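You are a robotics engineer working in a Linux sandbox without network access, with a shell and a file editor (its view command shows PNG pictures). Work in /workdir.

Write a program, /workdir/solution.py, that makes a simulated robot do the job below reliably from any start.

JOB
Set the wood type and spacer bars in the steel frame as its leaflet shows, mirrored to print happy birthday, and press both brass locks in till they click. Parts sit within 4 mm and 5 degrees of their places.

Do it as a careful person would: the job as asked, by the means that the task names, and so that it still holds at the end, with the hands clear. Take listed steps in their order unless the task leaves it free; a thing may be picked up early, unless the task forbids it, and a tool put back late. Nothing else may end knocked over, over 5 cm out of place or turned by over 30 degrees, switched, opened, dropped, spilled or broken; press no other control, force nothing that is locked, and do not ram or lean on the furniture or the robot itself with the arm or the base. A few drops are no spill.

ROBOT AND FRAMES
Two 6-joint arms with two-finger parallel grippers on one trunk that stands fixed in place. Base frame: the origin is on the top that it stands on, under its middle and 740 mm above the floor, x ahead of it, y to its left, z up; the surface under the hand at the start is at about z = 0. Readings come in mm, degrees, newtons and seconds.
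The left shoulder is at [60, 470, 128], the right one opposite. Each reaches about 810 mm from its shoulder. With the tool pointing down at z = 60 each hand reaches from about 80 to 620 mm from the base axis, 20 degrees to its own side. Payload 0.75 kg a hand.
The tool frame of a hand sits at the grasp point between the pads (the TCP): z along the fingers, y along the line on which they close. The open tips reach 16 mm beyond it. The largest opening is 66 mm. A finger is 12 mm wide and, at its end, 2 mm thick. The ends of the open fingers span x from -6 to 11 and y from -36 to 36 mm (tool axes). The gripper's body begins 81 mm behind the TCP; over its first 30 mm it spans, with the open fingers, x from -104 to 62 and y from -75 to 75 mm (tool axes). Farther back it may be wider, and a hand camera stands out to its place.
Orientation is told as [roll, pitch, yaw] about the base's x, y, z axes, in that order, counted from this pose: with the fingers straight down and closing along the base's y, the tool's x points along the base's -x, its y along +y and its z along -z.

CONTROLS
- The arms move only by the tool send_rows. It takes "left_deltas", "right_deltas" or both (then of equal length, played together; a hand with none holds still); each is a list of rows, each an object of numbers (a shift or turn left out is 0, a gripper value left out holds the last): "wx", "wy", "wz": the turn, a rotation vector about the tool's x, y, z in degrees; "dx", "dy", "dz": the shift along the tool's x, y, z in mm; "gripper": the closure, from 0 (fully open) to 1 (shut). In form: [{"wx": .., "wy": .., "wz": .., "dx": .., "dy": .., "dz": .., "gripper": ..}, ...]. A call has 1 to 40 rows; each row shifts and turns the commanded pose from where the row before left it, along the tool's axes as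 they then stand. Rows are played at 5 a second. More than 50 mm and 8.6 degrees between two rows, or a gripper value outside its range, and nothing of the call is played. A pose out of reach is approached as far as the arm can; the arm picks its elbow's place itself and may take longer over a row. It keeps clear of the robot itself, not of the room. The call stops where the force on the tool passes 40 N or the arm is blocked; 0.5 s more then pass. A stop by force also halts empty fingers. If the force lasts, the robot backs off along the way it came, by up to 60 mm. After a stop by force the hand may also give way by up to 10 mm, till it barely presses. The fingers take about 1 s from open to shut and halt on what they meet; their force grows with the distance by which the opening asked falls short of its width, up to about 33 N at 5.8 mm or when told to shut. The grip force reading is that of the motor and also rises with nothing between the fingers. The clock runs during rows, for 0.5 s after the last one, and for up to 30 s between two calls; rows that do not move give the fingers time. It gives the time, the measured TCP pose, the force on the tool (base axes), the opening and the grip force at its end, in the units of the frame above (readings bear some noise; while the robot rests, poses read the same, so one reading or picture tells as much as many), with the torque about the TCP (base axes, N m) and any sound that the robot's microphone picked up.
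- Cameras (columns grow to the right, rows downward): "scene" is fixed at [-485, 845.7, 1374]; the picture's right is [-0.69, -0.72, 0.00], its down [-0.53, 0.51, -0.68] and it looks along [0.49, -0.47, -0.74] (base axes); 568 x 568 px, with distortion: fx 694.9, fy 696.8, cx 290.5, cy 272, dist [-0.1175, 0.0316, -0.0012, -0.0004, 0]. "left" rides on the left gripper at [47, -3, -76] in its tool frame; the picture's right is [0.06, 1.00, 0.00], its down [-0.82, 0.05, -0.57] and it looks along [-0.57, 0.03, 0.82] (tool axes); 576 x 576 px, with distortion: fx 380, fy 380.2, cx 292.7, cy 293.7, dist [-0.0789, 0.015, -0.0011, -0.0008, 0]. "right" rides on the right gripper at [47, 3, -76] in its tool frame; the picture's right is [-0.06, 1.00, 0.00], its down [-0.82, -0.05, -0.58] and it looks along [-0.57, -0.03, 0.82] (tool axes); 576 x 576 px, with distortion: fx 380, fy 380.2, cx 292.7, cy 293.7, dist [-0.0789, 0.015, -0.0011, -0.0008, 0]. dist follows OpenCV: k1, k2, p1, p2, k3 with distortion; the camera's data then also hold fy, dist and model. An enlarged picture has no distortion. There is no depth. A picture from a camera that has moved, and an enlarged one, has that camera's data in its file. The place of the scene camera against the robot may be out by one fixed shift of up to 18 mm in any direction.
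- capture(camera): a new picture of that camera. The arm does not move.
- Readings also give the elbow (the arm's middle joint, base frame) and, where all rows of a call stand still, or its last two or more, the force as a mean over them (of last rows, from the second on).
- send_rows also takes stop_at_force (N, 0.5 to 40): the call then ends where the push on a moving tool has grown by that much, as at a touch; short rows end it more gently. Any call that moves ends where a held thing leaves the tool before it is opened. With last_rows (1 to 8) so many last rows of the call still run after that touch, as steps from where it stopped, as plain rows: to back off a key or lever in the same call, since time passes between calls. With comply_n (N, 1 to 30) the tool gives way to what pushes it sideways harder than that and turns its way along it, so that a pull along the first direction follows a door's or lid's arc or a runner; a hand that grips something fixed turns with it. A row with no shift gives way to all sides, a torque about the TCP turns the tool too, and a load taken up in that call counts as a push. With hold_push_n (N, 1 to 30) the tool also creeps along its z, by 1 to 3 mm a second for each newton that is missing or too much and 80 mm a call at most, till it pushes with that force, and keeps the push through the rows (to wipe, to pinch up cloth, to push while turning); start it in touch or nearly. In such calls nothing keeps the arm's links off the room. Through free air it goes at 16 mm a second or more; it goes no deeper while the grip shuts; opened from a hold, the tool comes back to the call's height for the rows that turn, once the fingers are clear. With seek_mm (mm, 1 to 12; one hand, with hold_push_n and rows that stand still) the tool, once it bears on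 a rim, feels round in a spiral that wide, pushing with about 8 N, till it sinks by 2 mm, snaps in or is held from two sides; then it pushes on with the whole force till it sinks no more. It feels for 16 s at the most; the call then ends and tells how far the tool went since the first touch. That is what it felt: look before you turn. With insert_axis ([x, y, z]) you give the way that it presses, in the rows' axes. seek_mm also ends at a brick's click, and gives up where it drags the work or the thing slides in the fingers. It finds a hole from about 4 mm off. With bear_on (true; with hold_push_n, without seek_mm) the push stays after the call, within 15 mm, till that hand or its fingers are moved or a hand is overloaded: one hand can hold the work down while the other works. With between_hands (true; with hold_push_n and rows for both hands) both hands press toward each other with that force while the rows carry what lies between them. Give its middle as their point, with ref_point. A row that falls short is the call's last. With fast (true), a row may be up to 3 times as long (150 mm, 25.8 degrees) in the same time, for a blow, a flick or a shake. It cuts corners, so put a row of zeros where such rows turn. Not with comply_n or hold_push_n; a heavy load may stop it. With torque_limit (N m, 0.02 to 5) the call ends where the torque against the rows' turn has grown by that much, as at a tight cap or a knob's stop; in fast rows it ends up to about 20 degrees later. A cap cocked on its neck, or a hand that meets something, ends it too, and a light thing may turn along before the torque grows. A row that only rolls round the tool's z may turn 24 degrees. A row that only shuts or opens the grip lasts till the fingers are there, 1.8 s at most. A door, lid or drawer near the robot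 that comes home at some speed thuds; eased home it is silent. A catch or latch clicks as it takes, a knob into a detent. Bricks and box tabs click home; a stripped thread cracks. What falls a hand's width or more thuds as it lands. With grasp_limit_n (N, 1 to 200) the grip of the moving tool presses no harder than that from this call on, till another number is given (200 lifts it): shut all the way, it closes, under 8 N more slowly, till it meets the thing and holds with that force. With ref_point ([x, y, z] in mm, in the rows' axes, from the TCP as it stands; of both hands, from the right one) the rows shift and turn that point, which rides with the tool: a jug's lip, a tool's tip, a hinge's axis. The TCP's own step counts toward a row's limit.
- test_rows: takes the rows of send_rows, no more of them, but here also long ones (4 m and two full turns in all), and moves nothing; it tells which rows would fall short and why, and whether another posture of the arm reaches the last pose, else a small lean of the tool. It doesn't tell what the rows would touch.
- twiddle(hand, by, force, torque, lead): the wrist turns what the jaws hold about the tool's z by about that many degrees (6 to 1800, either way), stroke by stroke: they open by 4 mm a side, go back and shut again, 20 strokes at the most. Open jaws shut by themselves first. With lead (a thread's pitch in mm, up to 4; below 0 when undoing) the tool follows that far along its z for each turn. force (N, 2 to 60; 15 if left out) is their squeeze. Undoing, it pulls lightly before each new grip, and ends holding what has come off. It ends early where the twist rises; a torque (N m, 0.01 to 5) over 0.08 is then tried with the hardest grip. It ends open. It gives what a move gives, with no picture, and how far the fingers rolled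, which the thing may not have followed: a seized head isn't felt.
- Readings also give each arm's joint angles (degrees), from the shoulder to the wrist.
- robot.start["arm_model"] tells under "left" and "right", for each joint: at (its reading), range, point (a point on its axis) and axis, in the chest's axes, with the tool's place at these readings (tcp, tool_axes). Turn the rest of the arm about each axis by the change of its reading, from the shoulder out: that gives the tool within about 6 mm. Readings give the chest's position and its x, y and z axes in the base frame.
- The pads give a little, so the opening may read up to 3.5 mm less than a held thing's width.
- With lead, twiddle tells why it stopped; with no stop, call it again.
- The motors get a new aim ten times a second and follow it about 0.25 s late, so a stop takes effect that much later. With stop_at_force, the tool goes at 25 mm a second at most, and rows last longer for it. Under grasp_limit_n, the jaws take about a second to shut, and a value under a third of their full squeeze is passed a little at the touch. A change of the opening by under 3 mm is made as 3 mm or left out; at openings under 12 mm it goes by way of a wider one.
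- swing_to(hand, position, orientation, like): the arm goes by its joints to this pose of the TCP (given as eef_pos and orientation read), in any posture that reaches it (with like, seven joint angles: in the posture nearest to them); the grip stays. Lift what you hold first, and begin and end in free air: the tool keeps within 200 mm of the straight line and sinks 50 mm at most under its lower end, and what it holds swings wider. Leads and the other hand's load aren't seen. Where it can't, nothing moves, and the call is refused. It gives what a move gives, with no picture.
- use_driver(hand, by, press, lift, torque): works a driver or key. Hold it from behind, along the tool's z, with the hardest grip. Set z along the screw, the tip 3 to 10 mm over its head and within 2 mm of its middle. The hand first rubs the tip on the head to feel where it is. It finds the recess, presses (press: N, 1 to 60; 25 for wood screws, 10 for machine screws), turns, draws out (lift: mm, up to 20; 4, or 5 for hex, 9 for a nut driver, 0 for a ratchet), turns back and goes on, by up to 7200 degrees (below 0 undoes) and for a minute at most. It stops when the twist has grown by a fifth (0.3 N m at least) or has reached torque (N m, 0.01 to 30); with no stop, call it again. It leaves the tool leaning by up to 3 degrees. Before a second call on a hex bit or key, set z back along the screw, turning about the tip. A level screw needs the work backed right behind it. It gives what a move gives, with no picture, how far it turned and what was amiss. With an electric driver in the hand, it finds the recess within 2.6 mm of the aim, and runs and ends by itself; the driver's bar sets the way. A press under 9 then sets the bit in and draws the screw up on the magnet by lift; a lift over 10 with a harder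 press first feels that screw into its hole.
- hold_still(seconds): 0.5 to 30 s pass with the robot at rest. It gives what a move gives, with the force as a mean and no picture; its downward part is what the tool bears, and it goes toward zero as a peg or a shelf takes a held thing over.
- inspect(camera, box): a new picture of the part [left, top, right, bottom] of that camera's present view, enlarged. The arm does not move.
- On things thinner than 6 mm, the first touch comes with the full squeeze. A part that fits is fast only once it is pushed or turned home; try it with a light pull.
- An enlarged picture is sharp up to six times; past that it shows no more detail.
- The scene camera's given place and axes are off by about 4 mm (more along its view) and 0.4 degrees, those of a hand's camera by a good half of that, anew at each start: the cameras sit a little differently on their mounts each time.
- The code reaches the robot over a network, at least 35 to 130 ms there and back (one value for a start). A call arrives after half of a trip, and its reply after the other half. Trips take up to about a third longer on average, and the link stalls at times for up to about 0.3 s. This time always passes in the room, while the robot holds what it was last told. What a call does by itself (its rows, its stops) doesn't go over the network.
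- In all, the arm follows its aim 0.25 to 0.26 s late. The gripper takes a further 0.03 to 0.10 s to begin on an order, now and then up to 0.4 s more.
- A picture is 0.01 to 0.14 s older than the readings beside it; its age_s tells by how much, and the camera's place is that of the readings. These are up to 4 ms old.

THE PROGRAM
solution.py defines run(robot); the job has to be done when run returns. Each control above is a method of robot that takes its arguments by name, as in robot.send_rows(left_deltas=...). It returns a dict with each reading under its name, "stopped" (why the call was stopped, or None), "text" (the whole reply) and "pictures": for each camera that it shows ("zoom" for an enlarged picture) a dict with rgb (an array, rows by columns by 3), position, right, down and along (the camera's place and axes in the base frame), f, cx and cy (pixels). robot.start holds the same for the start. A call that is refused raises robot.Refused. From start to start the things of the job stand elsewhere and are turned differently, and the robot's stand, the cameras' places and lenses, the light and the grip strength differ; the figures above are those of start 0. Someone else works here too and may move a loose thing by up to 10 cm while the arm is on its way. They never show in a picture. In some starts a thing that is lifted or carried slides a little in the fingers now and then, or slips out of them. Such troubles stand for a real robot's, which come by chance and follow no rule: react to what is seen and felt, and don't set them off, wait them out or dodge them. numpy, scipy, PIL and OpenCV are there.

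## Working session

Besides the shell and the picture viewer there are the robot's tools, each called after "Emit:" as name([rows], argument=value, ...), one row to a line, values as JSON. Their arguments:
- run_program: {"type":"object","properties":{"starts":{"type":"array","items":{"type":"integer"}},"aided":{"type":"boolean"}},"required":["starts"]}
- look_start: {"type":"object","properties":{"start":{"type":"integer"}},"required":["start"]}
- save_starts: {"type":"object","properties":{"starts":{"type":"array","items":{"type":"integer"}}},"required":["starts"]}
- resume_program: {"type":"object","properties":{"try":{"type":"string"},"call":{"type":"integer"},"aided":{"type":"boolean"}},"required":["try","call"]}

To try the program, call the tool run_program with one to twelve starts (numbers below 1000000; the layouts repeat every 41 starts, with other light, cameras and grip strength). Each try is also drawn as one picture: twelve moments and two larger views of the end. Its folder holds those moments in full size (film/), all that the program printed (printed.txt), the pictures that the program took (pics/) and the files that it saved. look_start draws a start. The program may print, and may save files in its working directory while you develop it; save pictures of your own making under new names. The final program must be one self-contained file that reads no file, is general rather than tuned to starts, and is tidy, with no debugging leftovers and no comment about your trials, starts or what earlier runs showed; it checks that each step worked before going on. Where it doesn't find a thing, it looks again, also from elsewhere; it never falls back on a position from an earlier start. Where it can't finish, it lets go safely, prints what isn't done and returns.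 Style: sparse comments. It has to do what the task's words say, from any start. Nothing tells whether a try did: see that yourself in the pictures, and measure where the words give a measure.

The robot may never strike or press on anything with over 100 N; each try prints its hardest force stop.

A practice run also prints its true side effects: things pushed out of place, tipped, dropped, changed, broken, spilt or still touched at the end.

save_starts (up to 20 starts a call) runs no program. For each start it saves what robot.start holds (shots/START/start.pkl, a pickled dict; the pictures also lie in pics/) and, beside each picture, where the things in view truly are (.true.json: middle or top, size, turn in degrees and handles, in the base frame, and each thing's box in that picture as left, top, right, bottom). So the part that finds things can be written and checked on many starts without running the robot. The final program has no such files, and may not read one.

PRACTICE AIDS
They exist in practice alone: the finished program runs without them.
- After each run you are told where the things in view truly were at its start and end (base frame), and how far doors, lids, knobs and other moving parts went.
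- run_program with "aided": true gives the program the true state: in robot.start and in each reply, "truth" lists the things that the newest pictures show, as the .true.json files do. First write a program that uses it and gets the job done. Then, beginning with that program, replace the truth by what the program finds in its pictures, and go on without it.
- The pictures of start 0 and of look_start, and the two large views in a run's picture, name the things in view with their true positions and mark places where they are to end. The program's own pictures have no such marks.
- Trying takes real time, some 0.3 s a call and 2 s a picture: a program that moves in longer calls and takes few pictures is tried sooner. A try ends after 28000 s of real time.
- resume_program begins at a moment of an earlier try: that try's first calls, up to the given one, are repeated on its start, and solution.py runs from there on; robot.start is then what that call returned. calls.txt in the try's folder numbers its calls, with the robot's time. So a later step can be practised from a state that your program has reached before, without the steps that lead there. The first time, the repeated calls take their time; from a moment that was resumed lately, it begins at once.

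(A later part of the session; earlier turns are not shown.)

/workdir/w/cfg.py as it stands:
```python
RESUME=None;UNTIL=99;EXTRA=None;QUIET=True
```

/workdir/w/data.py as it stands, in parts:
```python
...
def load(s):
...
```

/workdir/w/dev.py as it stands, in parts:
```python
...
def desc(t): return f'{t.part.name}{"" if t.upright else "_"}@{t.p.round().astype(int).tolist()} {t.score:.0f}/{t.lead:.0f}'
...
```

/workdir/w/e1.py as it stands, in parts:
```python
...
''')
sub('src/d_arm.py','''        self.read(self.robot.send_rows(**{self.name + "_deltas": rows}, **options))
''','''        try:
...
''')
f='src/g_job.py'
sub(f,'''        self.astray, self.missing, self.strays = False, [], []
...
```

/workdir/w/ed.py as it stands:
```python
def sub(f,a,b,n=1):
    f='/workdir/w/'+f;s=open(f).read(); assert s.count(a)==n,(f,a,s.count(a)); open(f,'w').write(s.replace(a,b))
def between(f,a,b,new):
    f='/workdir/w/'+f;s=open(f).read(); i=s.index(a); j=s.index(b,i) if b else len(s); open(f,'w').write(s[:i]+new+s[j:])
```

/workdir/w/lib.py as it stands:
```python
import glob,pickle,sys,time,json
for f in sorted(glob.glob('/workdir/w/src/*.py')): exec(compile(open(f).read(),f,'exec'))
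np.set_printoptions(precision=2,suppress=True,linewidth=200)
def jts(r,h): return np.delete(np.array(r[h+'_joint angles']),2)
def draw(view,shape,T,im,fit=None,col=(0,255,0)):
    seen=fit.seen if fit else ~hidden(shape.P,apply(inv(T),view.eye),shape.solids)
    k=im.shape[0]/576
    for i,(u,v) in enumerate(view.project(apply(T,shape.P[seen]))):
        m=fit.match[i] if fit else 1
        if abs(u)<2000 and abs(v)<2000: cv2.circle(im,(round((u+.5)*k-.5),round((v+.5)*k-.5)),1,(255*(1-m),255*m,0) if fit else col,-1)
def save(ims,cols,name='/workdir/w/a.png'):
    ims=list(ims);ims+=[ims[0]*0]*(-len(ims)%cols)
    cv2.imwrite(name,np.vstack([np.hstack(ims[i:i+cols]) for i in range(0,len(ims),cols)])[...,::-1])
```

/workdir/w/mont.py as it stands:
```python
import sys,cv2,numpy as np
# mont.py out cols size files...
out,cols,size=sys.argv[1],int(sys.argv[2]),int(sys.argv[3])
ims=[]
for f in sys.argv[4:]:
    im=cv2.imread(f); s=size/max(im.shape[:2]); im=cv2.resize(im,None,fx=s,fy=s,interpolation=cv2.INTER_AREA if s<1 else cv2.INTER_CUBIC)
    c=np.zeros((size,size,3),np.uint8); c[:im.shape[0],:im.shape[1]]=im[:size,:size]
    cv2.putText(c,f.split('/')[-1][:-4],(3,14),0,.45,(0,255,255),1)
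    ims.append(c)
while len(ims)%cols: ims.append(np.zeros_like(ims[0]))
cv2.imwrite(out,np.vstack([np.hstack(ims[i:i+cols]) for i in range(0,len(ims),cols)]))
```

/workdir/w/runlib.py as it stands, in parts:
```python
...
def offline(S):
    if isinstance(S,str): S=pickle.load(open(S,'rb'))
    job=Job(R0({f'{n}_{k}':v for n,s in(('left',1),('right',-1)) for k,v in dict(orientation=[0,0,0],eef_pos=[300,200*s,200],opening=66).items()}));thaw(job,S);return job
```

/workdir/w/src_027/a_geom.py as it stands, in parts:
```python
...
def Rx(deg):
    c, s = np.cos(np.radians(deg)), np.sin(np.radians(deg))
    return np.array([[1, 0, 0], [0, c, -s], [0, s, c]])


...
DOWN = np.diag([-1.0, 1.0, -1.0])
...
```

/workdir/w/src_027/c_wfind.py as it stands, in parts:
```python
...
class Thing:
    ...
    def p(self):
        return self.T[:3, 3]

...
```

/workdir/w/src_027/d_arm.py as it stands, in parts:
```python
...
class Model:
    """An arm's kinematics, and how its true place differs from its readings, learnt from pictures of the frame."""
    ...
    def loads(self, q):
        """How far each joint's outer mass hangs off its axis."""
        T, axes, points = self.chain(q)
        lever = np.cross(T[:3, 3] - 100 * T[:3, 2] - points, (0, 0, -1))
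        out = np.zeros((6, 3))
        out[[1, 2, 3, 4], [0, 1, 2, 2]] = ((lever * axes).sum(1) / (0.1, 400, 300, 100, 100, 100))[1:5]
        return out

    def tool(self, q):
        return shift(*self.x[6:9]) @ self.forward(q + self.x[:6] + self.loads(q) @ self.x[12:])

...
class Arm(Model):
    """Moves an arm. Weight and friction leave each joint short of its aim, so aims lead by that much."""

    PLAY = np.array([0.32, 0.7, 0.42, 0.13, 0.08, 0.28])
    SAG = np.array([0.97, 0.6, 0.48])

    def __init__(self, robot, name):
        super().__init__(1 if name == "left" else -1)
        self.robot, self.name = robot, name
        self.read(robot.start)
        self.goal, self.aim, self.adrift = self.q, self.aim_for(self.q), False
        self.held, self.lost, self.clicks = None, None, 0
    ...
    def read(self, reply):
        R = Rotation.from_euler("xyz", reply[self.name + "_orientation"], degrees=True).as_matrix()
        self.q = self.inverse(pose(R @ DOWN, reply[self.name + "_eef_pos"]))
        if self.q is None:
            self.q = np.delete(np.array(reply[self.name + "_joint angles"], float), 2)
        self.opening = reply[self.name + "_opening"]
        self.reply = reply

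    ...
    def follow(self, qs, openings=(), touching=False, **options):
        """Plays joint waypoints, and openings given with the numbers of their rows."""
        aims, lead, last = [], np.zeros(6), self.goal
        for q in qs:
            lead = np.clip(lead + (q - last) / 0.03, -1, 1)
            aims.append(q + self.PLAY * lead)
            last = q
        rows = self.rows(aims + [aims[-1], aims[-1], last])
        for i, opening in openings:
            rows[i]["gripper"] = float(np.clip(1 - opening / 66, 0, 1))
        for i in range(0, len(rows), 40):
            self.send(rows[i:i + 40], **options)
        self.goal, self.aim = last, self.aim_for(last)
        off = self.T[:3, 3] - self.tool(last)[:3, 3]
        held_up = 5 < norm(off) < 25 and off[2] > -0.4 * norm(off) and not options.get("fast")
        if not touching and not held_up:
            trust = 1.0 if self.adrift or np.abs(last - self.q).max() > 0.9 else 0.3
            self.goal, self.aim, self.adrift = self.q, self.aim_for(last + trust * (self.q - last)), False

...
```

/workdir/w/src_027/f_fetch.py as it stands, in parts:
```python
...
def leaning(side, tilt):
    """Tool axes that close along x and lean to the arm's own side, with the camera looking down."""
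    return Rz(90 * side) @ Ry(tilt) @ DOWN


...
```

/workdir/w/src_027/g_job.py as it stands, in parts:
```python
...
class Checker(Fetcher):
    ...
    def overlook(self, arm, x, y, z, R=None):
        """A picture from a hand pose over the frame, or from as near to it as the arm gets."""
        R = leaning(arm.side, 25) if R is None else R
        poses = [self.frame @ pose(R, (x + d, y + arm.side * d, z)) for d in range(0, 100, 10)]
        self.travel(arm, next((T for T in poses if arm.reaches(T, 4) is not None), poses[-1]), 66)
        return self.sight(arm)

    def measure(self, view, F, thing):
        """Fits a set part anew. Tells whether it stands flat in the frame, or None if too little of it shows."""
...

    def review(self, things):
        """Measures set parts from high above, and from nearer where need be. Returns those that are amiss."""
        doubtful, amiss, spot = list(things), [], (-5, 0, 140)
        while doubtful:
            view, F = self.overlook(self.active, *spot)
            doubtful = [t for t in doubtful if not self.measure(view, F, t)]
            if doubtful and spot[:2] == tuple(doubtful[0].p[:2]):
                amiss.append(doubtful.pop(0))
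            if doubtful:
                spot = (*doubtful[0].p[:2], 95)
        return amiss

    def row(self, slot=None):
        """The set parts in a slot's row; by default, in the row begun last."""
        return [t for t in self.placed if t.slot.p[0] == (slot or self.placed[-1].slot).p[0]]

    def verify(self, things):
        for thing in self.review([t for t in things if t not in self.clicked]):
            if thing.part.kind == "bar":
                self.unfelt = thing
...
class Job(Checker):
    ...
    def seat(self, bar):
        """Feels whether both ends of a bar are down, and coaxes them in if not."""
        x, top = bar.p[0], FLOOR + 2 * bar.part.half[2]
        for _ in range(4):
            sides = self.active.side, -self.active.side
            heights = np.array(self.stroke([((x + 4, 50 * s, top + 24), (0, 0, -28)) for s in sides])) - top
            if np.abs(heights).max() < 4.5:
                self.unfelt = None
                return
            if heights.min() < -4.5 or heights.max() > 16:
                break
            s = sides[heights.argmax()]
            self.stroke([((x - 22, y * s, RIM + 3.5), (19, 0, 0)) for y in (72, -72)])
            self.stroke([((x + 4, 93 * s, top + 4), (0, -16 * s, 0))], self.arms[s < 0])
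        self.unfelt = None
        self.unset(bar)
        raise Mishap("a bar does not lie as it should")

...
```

```bash
cd /workdir/w; cat runlib.py | head -40; for a in "12 111 117" "50 539 548" "54 117 154" "46 196 204"; do set -- $a; echo "### $1"; awk -v a=$2 -v b=$3 '$1+0>=a && $1+0<=b' ../runs/027_start$1/calls.txt | cut -c1-170 | grep -v test_rows; done
```

```text
exec(open('/workdir/w/lib.py').read())
import pickle,json,glob,os
from PIL import Image
class R0:
    Refused=Exception
    def __init__(s,start): s.start=start
def load_run(d):
    D=pickle.load(open(d+'/dev.pkl','rb'))
    files=sorted([f for f in glob.glob(d+'/pics/*.png') if not os.path.basename(f).startswith('000_')],key=lambda f:int(os.path.basename(f).split('_')[0]))
    files=files[len(files)-len(D['views']):]
    out={}
    for (n,v),f in zip(sorted(D['views'].items()),files):
        j=json.load(open(f[:-3]+'json'));j['rgb']=np.array(Image.open(f).convert('RGB'))
        V=View(j,v['T']);V.tool=v['tool'];V.open=V.free.copy();V.state=v['state'];V.file=f;V.op=v['op'];V.arm=v['arm']
        for P in finger_points(v['op'],1.0): V.cover(V.free,apply(V.tool,P))
        out[n]=V
    return out,D['moves']
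_d=open('/workdir/w/dev.py').read()
exec(_d[_d.index('def freeze'):_d.index('VIEWS=')]);exec(_d[_d.index('def desc'):_d.index('def instrument')])
def offline(S):
    if isinstance(S,str): S=pickle.load(open(S,'rb'))
    job=Job(R0({f'{n}_{k}':v for n,s in(('left',1),('right',-1)) for k,v in dict(orientation=[0,0,0],eef_pos=[300,200*s,200],opening=66).items()}));thaw(job,S);return job
### 12
111 247.5 s capture
113 252.5 s send_rows
114 253.9 s send_rows
115 255.4 s send_rows
116 256.8 s send_rows
117 259.3 s send_rows
### 50
539 1342.1 s send_rows
541 1346.7 s send_rows
542 1346.8 s capture
543 1348.7 s send_rows
544 1350.1 s send_rows
545 1351.6 s send_rows
546 1353.0 s send_rows
547 1355.4 s send_rows
548 1360.7 s send_rows
### 54
117 249.0 s capture
150 258.0 s send_rows
151 259.0 s send_rows
152 259.8 s send_rows
153 260.6 s send_rows
154 261.4 s send_rows
### 46
196 465.0 s send_rows
197 470.4 s send_rows
198 470.5 s capture
199 473.4 s send_rows
200 477.4 s send_rows
201 477.5 s capture
202 480.4 s send_rows
203 482.4 s send_rows
204 486.7 s send_rows
```

```bash
cd /workdir/w; cat > t_mv.py <<'E'
import sys
exec(open('/workdir/w/runlib.py').read())
d,a,b=sys.argv[1],int(sys.argv[2]),int(sys.argv[3])
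D=pickle.load(open(d+'/dev.pkl','rb'))
S=[v['state'] for n,v in sorted(D['views'].items()) if n<=b][-1]
job=offline(S)
np.set_printoptions(precision=1,suppress=True,linewidth=200)
for n,name,g0,a0,qs,q,touch,held in D['moves']:
    if a<=n<=b:
        arm=job.arms[name=='right']
        print(n,name,len(qs),'goal',arm.tool(qs[-1])[:3,3],'got',arm.tool(q)[:3,3],'q',q,'dq',q-qs[-1],touch,held)
print([desc(t) for t in job.things]); print(np.array(job.slab))
E
python3 t_mv.py ../runs/027_start12 108 117;python3 t_mv.py ../runs/027_start50 537 548;python3 t_mv.py ../runs/027_start54 105 154;python3 t_mv.py ../runs/027_start46 194 204
```

```text
110 left 13 goal [148.1 206.   84.5] got [147.9 206.7  82.1] q [ 72.1  -6.9 127.4  -0.1  59.5 -66.1] dq [-0.2  0.3  0.2  0.2 -0.1 -0.2] False False
113 left 9 goal [147.8 205.1  41.4] got [149.1 206.6  39.2] q [ 72.   -1.6 131.3  -0.4  50.6 -65.1] dq [-0.3  0.4  0.1 -0.1 -0.1  0.1] False False
114 left 1 goal [147.8 205.1  41.4] got [149.7 201.2  45.1] q [ 72.1  -2.3 130.7  -0.1  50.4 -65.8] dq [-0.3 -0.4 -0.5  0.2 -0.2 -0.5] False False
115 left 1 goal [147.8 205.1  41.4] got [149.6 201.3  44.9] q [ 72.1  -2.2 130.7  -0.2  50.4 -65.6] dq [-0.2 -0.3 -0.4  0.1 -0.2 -0.4] False False
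116 left 1 goal [147.8 205.1  41.4] got [149.5 201.5  44.8] q [ 72.1  -2.2 130.7  -0.2  50.5 -65.7] dq [-0.2 -0.3 -0.5  0.2 -0.1 -0.4] False False
117 left 6 goal [149.5 201.5  85. ] got [149.8 200.9  88. ] q [ 72.   -7.4 126.6  -0.   59.2 -65.9] dq [-0.1 -0.5 -0.1  0.1  0.1 -0.2] False False
['R@[491, -97, 19] 255/102', 'A@[151, 209, 10] 255/102', 'B@[184, -151, 17] 211/71', 'H@[331, -316, 19] 206/82', 'T@[222, 287, 19] 201/80', 'P@[480, -283, 18] 191/76', 'I@[496, 144, 19] 189/75', 'Y@[503, 199, 21] 188/75', 'Y@[245, -373, 19] 181/72', 'lock_@[511, -337, 15] 246/0', 'lock_@[482, -30, 15] 239/0', 'flower@[387, 371, 19] 169/68', 'P@[287, 412, 16] 160/64', 'D@[183, 359, 16] 152/40', 'A@[303, -167, 18] 141/56', 'bar@[507, 316, 17] 498/199', 'bar@[404, -325, 18] 411/164']
[ 193.1  533.1 -395.5  404.5]
537 right 9 goal [478.  -75.5  47.7] got [477.9 -76.3  46.5] q [ 52.2  31.3  93.4 -60.5  27.6  83.2] dq [-0.   0.1  0.1  0.1  0.   0.1] False False
538 right 7 goal [478.  -75.5  30.7] got [478.4 -76.3  30.7] q [ 52.2  33.1  93.8 -63.8  26.6  86.7] dq [-0.1 -0.  -0.1  0.5  0.2 -0.6] True False
539 right 6 goal [478.  -75.5  90.7] got [479.  -74.7  91.5] q [ 52.3  27.2  90.9 -52.3  31.2  73.1] dq [-0.   0.1 -0.2 -0.1 -0.1 -0.1] False True
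541 right 16 goal [ 283.8 -190.5   65.1] got [ 284.2 -190.6   67.2] q [ 70.6  -0.5 138.2 -73.9  35.2 -66.2] dq [-0.1 -0.3 -0.2  0.8  0.1 -1.1] False True
543 right 3 goal [ 283.6 -190.7   38. ] got [ 282.1 -193.2   32.8] q [ 70.4   5.2 140.  -82.   33.1 -55.1] dq [ 0.1  0.6  0.4 -0.3 -0.   1. ] False True
544 right 1 goal [ 283.6 -190.7   38. ] got [ 285.6 -186.9   43.5] q [ 70.3   4.1 139.4 -82.9  33.1 -55.6] dq [-0.  -0.5 -0.2 -1.2 -0.   0.5] False True
545 right 1 goal [ 283.6 -190.7   38. ] got [ 285.6 -186.9   43.4] q [ 70.3   4.1 139.4 -82.9  33.1 -55.7] dq [-0.  -0.5 -0.3 -1.2  0.   0.4] False True
546 right 1 goal [ 283.6 -190.7   38. ] got [ 285.5 -187.    43.3] q [ 70.3   4.1 139.4 -83.   33.1 -55.6] dq [-0.  -0.5 -0.2 -1.2  0.   0.5] False True
547 right 6 goal [ 285.5 -187.    85. ] got [ 286.9 -185.8   90.4] q [ 70.2  -3.9 136.7 -70.2  35.8 -72.1] dq [-0.1 -0.7 -0.3  0.1  0.  -0.7] False True
548 right 19 goal [ 309.9 -183.4   66. ] got [ 311.  -180.8   68.3] q [ 40.8  37.7  76.1  16.  104.9  24.5] dq [ 0.3  0.2 -1.  -0.2  0.6  0.2] False True
['H@[386, 91, 19] 65/26']
[ 186.8  524.8 -397.1  402.9]
116 right 15 goal [ 210.2 -458.7   87. ] got [ 209.7 -458.8   88.1] q [-13.9  -4.9 135.7  10.3  89.5 -18.8] dq [-0.  -0.3  0.  -0.   0.2  0.1] False False
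150 right 5 goal [ 213.  -464.9   89.1] got [ 209.6 -460.1   87.6] q [-16.5  -4.2 136.1  11.9  89.8 -14.6] dq [ 5.3 -0.2 -0.4 -2.8 -0.2 -5.9] False False
151 right 11 goal [ 213.  -464.9   46.1] got [ 208.1 -460.6   84.6] q [-18.   -3.3 136.6  12.6  89.6 -13.7] dq [ 3.9 -6.6 -2.6 -2.4  9.  -1.5] False False
152 right 4 goal [ 213.  -464.9   46.1] got [ 208.  -460.5   84.5] q [-17.9  -3.3 136.6  12.6  89.6 -13.7] dq [ 3.9 -6.6 -2.6 -2.4  9.  -1.5] False False
153 right 4 goal [ 213.  -464.9   46.1] got [ 207.9 -460.5   84.4] q [-17.9  -3.3 136.7  12.6  89.5 -13.7] dq [ 3.9 -6.6 -2.6 -2.4  9.  -1.5] False False
154 right 4 goal [ 213.  -464.9   46.1] got [ 207.8 -460.5   84.4] q [-18.   -3.3 136.7  12.6  89.5 -13.7] dq [ 3.9 -6.6 -2.6 -2.4  9.  -1.5] False False
['P@[308, 117, 20] 240/91', 'A@[201, -453, 17] 207/83', 'H@[234, -181, 20] 203/81', 'flower@[317, 166, 19] 194/77', 'lock_@[406, -407, 15] 262/57', 'B@[272, -313, 18] 193/77', 'Y@[271, -376, 18] 190/62', 'R@[336, -411, 18] 185/74', 'P@[381, -261, 19] 184/61', 'T@[183, 361, 15] 182/73', 'D@[254, 359, 16] 180/43', 'Y@[362, 103, 19] 179/72', 'I@[499, 265, 19] 166/66', 'lock_@[493, 27, 15] 223/0', 'A@[224, 256, 19] 163/65', 'bar@[453, 193, 19] 556/222', 'bar@[391, 277, 18] 434/174']
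[ 189.2  529.2 -446.   354. ]
194 left 9 goal [389.  387.6  39.8] got [388.6 388.1  39.3] q [ -6.6  16.3 118.3  41.6  65.8  49.8] dq [ 0.   0.1 -0.1 -0.3  0.2  0.2] False False
195 left 7 goal [389.  387.6  22.8] got [387.2 387.5  21.9] q [ -6.7  18.7 119.2  43.   63.6  47.1] dq [-0.1  0.1  0.2  0.1  0.2 -0.2] True False
196 left 6 goal [389.  387.6  82.8] got [388.9 388.   82.7] q [ -6.7  10.7 116.   39.8  71.5  55.4] dq [-0.1  0.1 -0.1 -0.1  0.1 -0. ] False True
197 left 21 goal [306.2 164.1  70. ] got [306.  164.7  69.6] q [  42.1   43.4   68.3   20.1  113.4 -152.2] dq [-0.1  0.   0.1  0.   0.1  0. ] False True
199 left 2 goal [306.  164.7  85. ] got [305.6 164.7  82.8] q [  42.1   42.4   67.5   20.4  115.2 -151.1] dq [ 0.   0.2  0.1 -0.  -0.2  0.2] False True
200 left 14 goal [309.5 156.3  81.3] got [310.9 157.1  81.4] q [51.4 25.2 85.  -0.2 85.8  6.4] dq [-0.2 -0.1  0.1 -0.1 -0.2 -0.2] False True
202 left 4 goal [309.3 155.8  51.2] got [308.8 156.   51.4] q [51.9 27.5 87.4 -0.5 81.4  7.1] dq [ 0.  -0.   0.   0.   0.1  0. ] False True
203 left 4 goal [309.3 155.8  36.2] got [309.6 155.1  38.5] q [51.9 28.7 88.  -0.6 79.4  6.8] dq [ 0.1 -0.  -0.4 -0.1  0.5 -0.1] True True
204 left 14 goal [309.6 155.1  93.5] got [310.2 153.9  92.6] q [51.9 24.8 83.3 -0.6 87.8  6.8] dq [ 0.   0.2 -0.1  0.  -0.2 -0.2] False False
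['D@[151, 163, 10] 220/51', 'T@[225, 342, 19] 201/80', 'H@[462, -278, 19] 199/80', 'R@[330, -388, 18] 184/54', 'B@[246, -221, 18] 182/73', 'A@[198, 263, 17] 179/72', 'Y@[433, 314, 19] 163/59', 'lock_@[372, -237, 15] 218/0', 'I@[488, -81, 20] 154/61', 'bar@[453, 195, 18] 531/212', 'lock_@[401, -165, 15] 168/0', 'bar@[413, -284, 19] 427/171']
[ 190.4  528.4 -444.4  353.6]
```

```bash
cd /workdir/w; cat > t_play.py <<'E'
exec(open('/workdir/w/runlib.py').read())
np.set_printoptions(precision=2,suppress=True,linewidth=200)
M={'left':Model(1),'right':Model(-1)}
R=[]
for ri,d in enumerate(sorted(glob.glob('/workdir/runs/027_*'))):
    D=pickle.load(open(d+'/dev.pkl','rb'))
    for n,name,g0,a0,qs,q,touch,held in D['moves']:
        if touch or np.abs(q-qs[-1]).max()>2: continue
        lead,last=np.zeros(6),g0
        for x in qs: lead=np.clip(lead+(x-last)/0.03,-1,1);last=x
        L=M[name].loads(q).sum(1)
        R.append((ri,name=='right',len(qs),*lead,*(q-last),*L,*np.abs(last-g0)))
R=np.array(R);np.save('play.npy',R)
lead,dq,L,dist=R[:,3:9],R[:,9:15],R[:,15:21],R[:,21:27]
print(len(R))
for j in range(6):
    for nm,sel in (('short',R[:,2]<=2),('long',R[:,2]>2)):
        s=sel&(np.abs(lead[:,j])==1)
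        l=np.abs(L[s,j if j in(1,2,3,4) else 1]);r=dq[s,j]*lead[s,j]
        e=np.quantile(l,[0,.03,.1,.3,.5,.7,.9,1])
        print(j,nm,s.sum(),'load',np.array([l[(l>=a)&(l<=b)].mean() for a,b in zip(e,e[1:])]),'over',np.array([r[(l>=a)&(l<=b)].mean() for a,b in zip(e,e[1:])]),'sd %.2f'%r.std())
E
python3 t_play.py
```

```text
3301
0 short 544 load [0.51 0.63 0.86 1.09 1.21 1.31 1.42] over [0.11 0.05 0.01 0.   0.   0.01 0.02] sd 0.12
0 long 2015 load [0.42 0.56 0.72 0.99 1.14 1.26 1.38] over [-0.11  0.02  0.02  0.04  0.05  0.05  0.06] sd 0.17
1 short 588 load [0.51 0.63 0.84 1.08 1.21 1.31 1.42] over [ 0.34  0.33  0.21  0.02 -0.01 -0.05 -0.08] sd 0.21
1 long 2677 load [0.44 0.56 0.74 0.98 1.12 1.25 1.38] over [ 0.36  0.38  0.28  0.14  0.05  0.   -0.11] sd 0.25
2 short 573 load [0.6  0.72 0.81 0.93 1.   1.04 1.08] over [ 0.06  0.01  0.01  0.01  0.01 -0.01 -0.03] sd 0.21
2 long 2683 load [0.61 0.7  0.81 0.93 1.   1.06 1.1 ] over [ 0.04  0.03 -0.02 -0.03 -0.04 -0.02 -0.02] sd 0.28
3 short 538 load [0.02 0.06 0.11 0.16 0.2  0.26 0.34] over [ 0.04  0.02 -0.01 -0.   -0.   -0.   -0.03] sd 0.18
3 long 2599 load [0.   0.02 0.06 0.14 0.2  0.28 0.4 ] over [ 0.07  0.04  0.03  0.02  0.02  0.02 -0.01] sd 0.18
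4 short 575 load [0.01 0.05 0.15 0.21 0.27 0.33 0.43] over [ 0.03 -0.01  0.01 -0.02  0.01  0.01  0.05] sd 0.20
4 long 2679 load [0.   0.02 0.09 0.22 0.29 0.37 0.57] over [-0.    0.04 -0.02 -0.03 -0.02 -0.03 -0.03] sd 0.23
5 short 558 load [0.52 0.64 0.85 1.09 1.21 1.31 1.42] over [0.02 0.03 0.05 0.01 0.04 0.02 0.08] sd 0.22
5 long 2655 load [0.44 0.56 0.74 0.98 1.13 1.25 1.38] over [ 0.15 -0.03  0.02  0.01 -0.    0.03  0.03] sd 0.25
```

```bash
cd /workdir/runs; for s in 4 6 8 10 12 14 48 50 44 46 54 63; do echo "$s: false $(grep -c 'meas .* False' 027_start$s/log.txt) pickfail $(grep -c 'pick .* False' 027_start$s/log.txt) picks $(grep -c ' pick ' 027_start$s/log.txt) inspNone $(grep -c 'inspect.*None' 027_start$s/log.txt) strokes $(grep -c stroke 027_start$s/log.txt) snaps $(grep -c 'heard snap' 027_start$s/log.txt) minq $(grep -o 'True.* q0\.[0-9]*' 027_start$s/log.txt | grep -o 'q0.*' | sort | head -3 | xargs)"; done; grep -h 'meas .* False' 027_start*/log.txt; grep -h "stroke" 027_start*/log.txt | awk '{$1="";print}' | head -70
```

```text
4: false 0 pickfail 0 picks 26 inspNone 1 strokes 4 snaps 2 minq q0.64 q0.65 q0.65
6: false 2 pickfail 0 picks 25 inspNone 0 strokes 4 snaps 2 minq q0.67 q0.67 q0.67
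8: false 2 pickfail 0 picks 27 inspNone 0 strokes 4 snaps 2 minq q0.51 q0.64 q0.70
10: false 3 pickfail 0 picks 27 inspNone 0 strokes 4 snaps 2 minq q0.63 q0.65 q0.66
12: false 2 pickfail 0 picks 28 inspNone 0 strokes 4 snaps 2 minq q0.68 q0.68 q0.68
14: false 3 pickfail 0 picks 26 inspNone 0 strokes 4 snaps 2 minq q0.59 q0.64 q0.64
48: false 2 pickfail 0 picks 27 inspNone 2 strokes 4 snaps 2 minq q0.67 q0.67 q0.68
50: false 13 pickfail 0 picks 29 inspNone 6 strokes 4 snaps 2 minq q0.48 q0.57 q0.59
44: false 6 pickfail 0 picks 27 inspNone 1 strokes 4 snaps 2 minq q0.65 q0.66 q0.67
46: false 3 pickfail 1 picks 30 inspNone 1 strokes 4 snaps 2 minq q0.63 q0.63 q0.65
54: false 0 pickfail 0 picks 25 inspNone 0 strokes 4 snaps 2 minq q0.68 q0.69 q0.69
63: false 0 pickfail 0 picks 29 inspNone 0 strokes 4 snaps 2 minq q0.60 q0.67 q0.67
      meas A False [-7.5  2.4 -2.6] q0.46
      meas B False [-10.7   2.1  -0.3] q0.50
      meas I False [-9.   2.  -0.1] q0.52
      meas A False [-15.3  -0.5   0.4] q0.45
      meas Y False [-8.9  0.1  0.3] q0.44
      meas Y False [-6.3  0.4  0.3] q0.45
      meas I False [-6.4  0.2 -0.2] q0.38
      meas R False [-9.4  0.2 -0.8] q0.42
      meas flower False [-13.4   0.6  -0.6] q0.69
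      meas H False [-9.9  1.   0.5] q0.45
      meas P False [-13.1  -0.1  -0.1] q0.40
      meas I False [-14.8   2.8   9.1] q0.22
      meas I False [-14.3   0.2   0.1] q0.46
      meas T False [-8.6 -0.5  0. ] q0.43
      meas A False [-14.1   2.8   7. ] q0.44
      meas flower False [-9.1  0.6 -0. ] q0.44
      meas H False [-11.5   0.4  -0. ] q0.43
      meas R False [-7.8  1.7 -3.8] q0.42
      meas B False [-12.4   0.7  -0.6] q0.42
      meas flower False [-6.4  1.  -3. ] q0.44
      meas flower False [-5.6  0.3 -0.3] q0.45
      meas flower False [-5.6 -0.  -0.3] q0.44
      meas B False [-12.3   0.2  -0.4] q0.65
      meas I False [ -5.7   3.3 -15.6] q0.45
      meas B False [-12.3   0.2  -0.4] q0.65
      meas I False [ -5.7   3.3 -15.6] q0.45
      meas I False [ -3.8   1.9 -11.3] q0.41
      meas B False [-12.6   0.7  -3.2] q0.37
      meas H False [-10.4   1.1  -0.2] q0.52
      meas B False [ 0.   0.5 -2.5] q0.49
      meas I False [0.  2.2 0.3] q0.58
      meas B False [-0.2  0.1  0. ] q0.77
      meas A False [-11.5   1.   -0.4] q0.45
      meas I False [-8.8  2.5 -7.3] q0.42
      meas I False [-11.7   1.1   2.4] q0.41
      meas I False [-11.4  -0.4   0.3] q0.38
 stroke 1 left [7.4]
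 stroke 1 right [7.]
 stroke 8 right [16.5 16.3 16. 15.3 14. 13.4 13.2 14. ]
 stroke 2 left [18.8 18.9]
 stroke 1 left [7.4]
 stroke 1 left [6.8]
 stroke 8 right [18.8 17.2 17.4 19.9 17.5 17.3 16. 16.5]
 stroke 2 right [18.3 18. ]
 stroke 1 left [8.]
 stroke 1 right [7.7]
 stroke 8 right [16. 16.1 14.4 14.3 14.3 15.1 14.8 12.9]
 stroke 2 left [20.3 20.7]
 stroke 1 right [7.]
 stroke 1 left [6.3]
 stroke 8 left [14.2 15.5 16.3 15.9 16.6 16.1 15.4 17.1]
 stroke 2 left [18. 19.]
 stroke 1 left [4.8]
 stroke 1 left [7.1]
 stroke 8 left [13.9 15.3 15.9 15.1 15.2 16.8 16.5 16.2]
 stroke 2 right [17.8 17.9]
 stroke 1 left [7.5]
 stroke 1 left [8.3]
 stroke 8 left [15.6 16.2 16.5 17.1 17.5 16.7 15.9 18.9]
 stroke 2 right [19.6 19.1]
 stroke 1 left [6.7]
 stroke 1 right [6.6]
 stroke 8 left [15.1 16.5 16.5 17.2 16.6 16.6 16.4 16.9]
 stroke 2 left [16.9 16.4]
 stroke 1 right [8.2]
 stroke 1 left [6.4]
 stroke 8 left [15.5 14.4 16.2 15. 16.2 16.5 16.9 18.2]
 stroke 2 left [18. 18.3]
 stroke 1 right [6.2]
 stroke 1 left [6.9]
 stroke 8 left [16.3 15.9 16.8 18.1 17.7 19.2 16.2 18. ]
 stroke 2 left [18.8 18.8]
 stroke 1 left [7.2]
 stroke 1 right [7.7]
 stroke 8 right [15.8 16.1 15.9 15.3 15.6 14.2 13.9 13.1]
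 stroke 2 left [20.3 21. ]
 stroke 1 left [7.3]
 stroke 1 left [8.]
 stroke 8 left [15. 13.9 14.4 15.1 15.6 16.7 16.5 15.6]
 stroke 2 left [19.9 20.2]
 stroke 1 right [6.2]
 stroke 1 left [7.]
 stroke 8 right [16.5 15.7 16.7 15.7 14.7 14.8 14.9 13.5]
 stroke 2 left [18.4 18.6]
```

```bash
cd /workdir/runs; grep -E "inspect|==|pick|meas|Trying" 027_start50/log.txt | cut -c1-110 | sed -n '/== step 9 /,/== step 18/p'; grep -B3 -A8 "pick .* False" 027_start46/log.txt | cut -c1-150
```

```text
== step 9 call 274 t 670.7 cpu 113
      meas bar True [-0.2  0.2 -0. ] q0.82
  [284] inspect B@[218, -129, 19] 218/87 -> B@[218, -131, 19] 229/92
  [288] pick right True open 32.9/34.0 tilt 18 q [62. 20. 92.  4. 84. 19.] 
      meas B True [-11.8   1.5  -0.1] q0.70
== step 10 call 296 t 724.4 cpu 115
  [299] inspect I@[372, 121, 20] 150/60 -> I@[371, 120, 21] 127/51
  [304] pick left True open 32.9/34.0 tilt 25 q [ 51.  45.  48.  -6. 109. -26.] 
      meas I True [-6.5  1.9 -0.1] q0.69
== step 11 call 313 t 765.3 cpu 118
  [316] inspect R@[405, -318, 18] 190/54 -> R@[405, -320, 20] 203/81
  [320] pick right True open 32.9/34.0 tilt -0 q [ 24.   9. 105.  -2.  64.  -3.] rest [ 396.8 -187.1   19. ]
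  [328] inspect R@[397, -187, 19] 203/0 -> R@[396, -187, 21] 197/79
  [331] pick right True open 32.9/34.0 tilt 17 q [ 37.   9. 106.   7.  47. 153.] 
      meas R True [-9.2  6.3 -7.2] q0.77
== step 12 call 339 t 830.5 cpu 123
  [342] inspect T@[272, 327, 19] 160/62 -> T@[273, 323, 21] 179/71
  [346] pick left True open 32.9/34.0 tilt 25 q [ 23.   2. 117.  16.  81.  24.] 
      meas B False [-12.3   0.2  -0.4] q0.65
      meas I False [ -5.7   3.3 -15.6] q0.45
      meas T True [ -5.7   3.1 -10.7] q0.67
      meas B False [-12.3   0.2  -0.4] q0.65
      meas I False [ -5.7   3.3 -15.6] q0.45
== step 13 call 359 t 875.8 cpu 129
  [362] inspect H_@[292, -190, 23] 127/38 -> H_@[292, -188, 23] 78/3
  [365] inspect H@[386, 91, 19] 65/26 -> None
  [368] inspect H_@[292, -188, 23] 78/3 -> H_@[291, -188, 24] 84/21
  [373] pick right True open 32.9/34.0 tilt 41 q [ 41.  31.  81.  16. 102.  26.] rest [ 296.8 -187.1   20. ]
  [380] inspect H_@[297, -187, 20] 84/0 -> B_@[295, -188, 21] 99/34
  [385] pick right True open 32.9/34.0 tilt 34 q [  65.   -4.  131.  -44.   36. -101.] rest [ 296.8 -187.1   1
  [392] inspect B@[297, -187, 19] 99/0 -> H@[293, -190, 21] 224/90
  [396] pick right True open 32.9/34.0 tilt 18 q [43. 15. 98. 11. 78. 40.] 
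      meas I False [ -3.8   1.9 -11.3] q0.41
      meas H True [-10.3   1.9  -0.6] q0.73
== step 14 call 406 t 999.2 cpu 141
  [409] inspect D@[254, 378, 18] 203/57 -> D@[257, 375, 21] 177/71
  [412] pick left True open 32.9/34.0 tilt 25 q [ 26.  -2. 122.   1.  83.  -7.] 
      meas D True [-7.3  0.3 -0.6] q0.76
== step 15 call 420 t 1035.2 cpu 146
  [423] inspect A@[270, -334, 18] 131/53 -> A@[272, -339, 20] 199/80
  [426] pick right True open 32.9/34.0 tilt 25 q [ 28.   4. 116.   3.  83.  11.] 
      meas B False [-12.6   0.7  -3.2] q0.37
      meas A True [-11.1   0.9  -0. ] q0.76
== step 16 call 436 t 1073.5 cpu 150
  [439] inspect Y@[318, 275, 19] 166/59 -> Y@[318, 272, 21] 135/54
  [443] pick left True open 32.9/34.0 tilt 25 q [ 21.  -7. 128.  32.  51.  93.] 
      meas H False [-10.4   1.1  -0.2] q0.52
      meas Y True [-9.4  0.3 -0.1] q0.59
== step 17 call 454 t 1114.6 cpu 154
      meas B False [ 0.   0.5 -2.5] q0.49
      meas I False [0.  2.2 0.3] q0.58
      meas Y True [-0.5  0.4  0.3] q0.70
  [481] inspect bar@[454, 241, 17] 625/250 -> None
  [483] inspect bar@[392, 278, 17] 528/211 -> bar@[392, 279, 19] 538/215
  [487] pick left True open 16.0/17.0 tilt 27 q [  8.  10. 109.  32.  67.  65.] 
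== step 18 call 497 t 1226.8 cpu 162
      meas B True [-10.3   0.2   0.2] q0.79
== step 10 call 282 t 680.3 cpu 110
  [284] inspect I@[488, -81, 20] 154/61 -> I@[489, -82, 22] 160/64
  [287] pick right False open 50.3/34.0 tilt 32 q [ 39.  29.  82.  10.  41. 156.] 
  [291] inspect I@[489, -82, 22] 160/64 -> None
  [293] inspect I@[429, -115, 19] 170/68 -> I@[431, -117, 20] 176/70
  [300] pick right True open 32.9/34.0 tilt 18 q [ 46.  53.  35.  -8. 111. -19.] 
  [302] sight F [323.7 -47.2   9.2  -0.   -0.1  -0.1] G [ 0.4 -7.4 -0.1] pad [0.1 4.4 4. ] q0.73
      [-10.    6.2   2.5  -0.    0.    0. ] -> [-9.3  6.3  1.9 -0.1  0.1 -0.2] 
      [-10.  -3.   2.  -0.   0.   0.] -> [-8.5  0.1  4.1  0.5 -0.1 -0.2] 
      [-10.   -2.   -2.5  -0.    0.    0. ] -> [-11.9   2.3   0.1   0.6  -0.2   0.1] 
  [309] sight F [323.4 -47.9   9.   -0.   -0.   -0.1] None
```

```bash
cd /workdir/w; python3 t_mv.py ../runs/027_start46 283 290 | cut -c1-170 | head -8; cat > t_pics.py <<'E'
import sys
exec(open('/workdir/w/runlib.py').read())
D=pickle.load(open(sys.argv[1]+'/dev.pkl','rb'))
files=sorted([f for f in glob.glob(sys.argv[1]+'/pics/*.png') if not os.path.basename(f).startswith('000_')],key=lambda f:int(os.path.basename(f).split('_')[0]))
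files=files[len(files)-len(D['views']):]
print(' '.join(f for n,f in zip(sorted(D['views']),files) if int(sys.argv[2])<=n<=int(sys.argv[3])))
E
python3 mont.py a.png 4 480 $(python3 t_pics.py ../runs/027_start46 284 293) $(python3 t_pics.py ../runs/027_start50 350 359)  $(python3 t_pics.py ../runs/027_start50 481 481)
```

```text
283 right 9 goal [487.5 -81.4  92.7] got [487.  -82.   92.2] q [ 39.1  28.7  81.6  11.4  41.5 155.2] dq [-0.1 -0.   0.1  0.2  0.1  0. ] False False
285 right 9 goal [488.  -82.4  51.7] got [489.2 -81.5  52.4] q [ 39.2  31.7  84.9  12.9  34.5 153.5] dq [-0.   0.1 -0.3  0.2  0.  -0.1] False False
286 right 7 goal [488.  -82.4  34.7] got [486.6 -84.1  32.2] q [ 39.3  33.   86.6  13.2  32.  152.8] dq [ 0.1 -0.   0.4 -0.5 -0.1  0.4] True False
287 right 8 goal [488.  -82.4  94.7] got [488.2 -81.3  93.8] q [ 39.3  28.5  81.7  10.4  40.9 156.2] dq [ 0.1  0.2 -0.2 -0.1  0.  -0.1] False False
288 right 26 goal [460.2 -66.9  89.9] got [459.5 -66.9  91.2] q [ 55.2  45.2  51.9 -32.6  82.8 -91. ] dq [ 0.1 -0.2  0.1 -0.1  0.1  0.1] False False
290 right 7 goal [467.7 -85.6 222.5] got [470.1 -85.4 220.8] q [  48.3   36.4   40.1  -17.3   91.2 -133.7] dq [-0.1  0.5 -0.5 -0.1 -0.  -0.1] False False
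['I@[489, -82, 22] 160/64', 'D@[151, 163, 10] 220/51', 'T@[225, 342, 19] 201/80', 'H@[462, -278, 19] 199/80', 'R@[330, -388, 18] 184/54', 'A@[198, 263, 17] 179/72', 'Y@[4
[ 190.4  528.4 -444.4  353.6]
```

View /workdir/w/a.png

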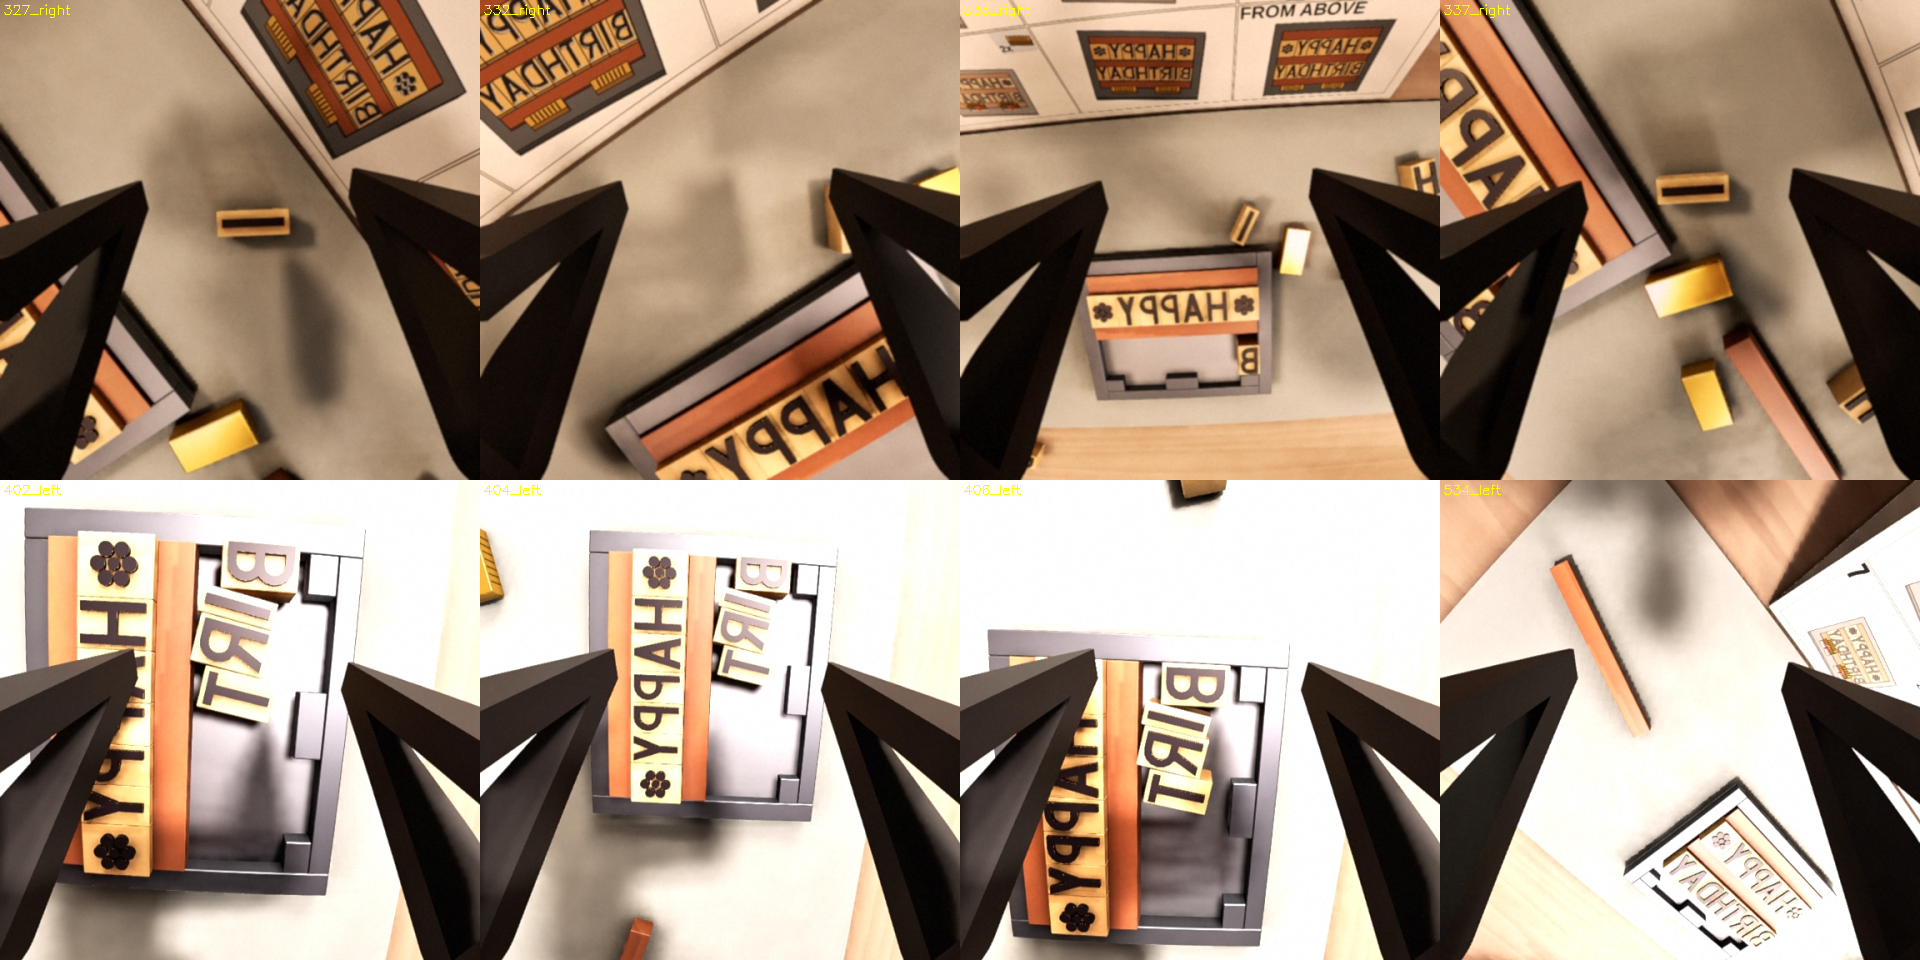

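```bash
cd /workdir/w; python3 - <<'E'
from ed import *
between('src/g_job.py','    def review(self, things):','    def row(self','''    def review(self, things):
        """Measures set parts from high above, and from nearer where need be. Returns those that are amiss."""
        arm, amiss = self.active, []

        def unproven(things, *spot):
            view, F = self.overlook(arm, *spot)
            return [t for t in things if not self.measure(view, F, t)]

        doubtful = unproven(things, -5, 0, 140) if things else []
        while doubtful:
            thing = doubtful[0]
            for R in (leaning(arm.side, 25), Rx(-20 * arm.side) @ DOWN):
                if thing in doubtful:
                    doubtful = unproven(doubtful, *thing.p[:2], 95, R)
            if thing in doubtful:
                amiss.append(doubtful.pop(0))
        return amiss

''')
sub('src/g_job.py','''            if np.abs(heights).max() < 4.5:
                self.unfelt = None
                return
            if heights.min() < -4.5 or heights.max() > 16:
                break
''','''            if heights.max() > 16 or heights.min() < -3.5 and self.review([bar]):
                break
            if heights.max() < 4.5:
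                self.unfelt = None
                return
''')
sub('src/d_arm.py','PLAY = np.array([0.32, 0.7, 0.42','PLAY = np.array([0.32, 0.1, 0.42')
sub('src/d_arm.py','aims.append(q + self.PLAY * lead)','aims.append(q + lead * (self.PLAY + 0.5 * np.abs(self.loads(q)[:, 0])))')
E
python3 build.py dev.py cfg.py
```

```text
(no output)
```

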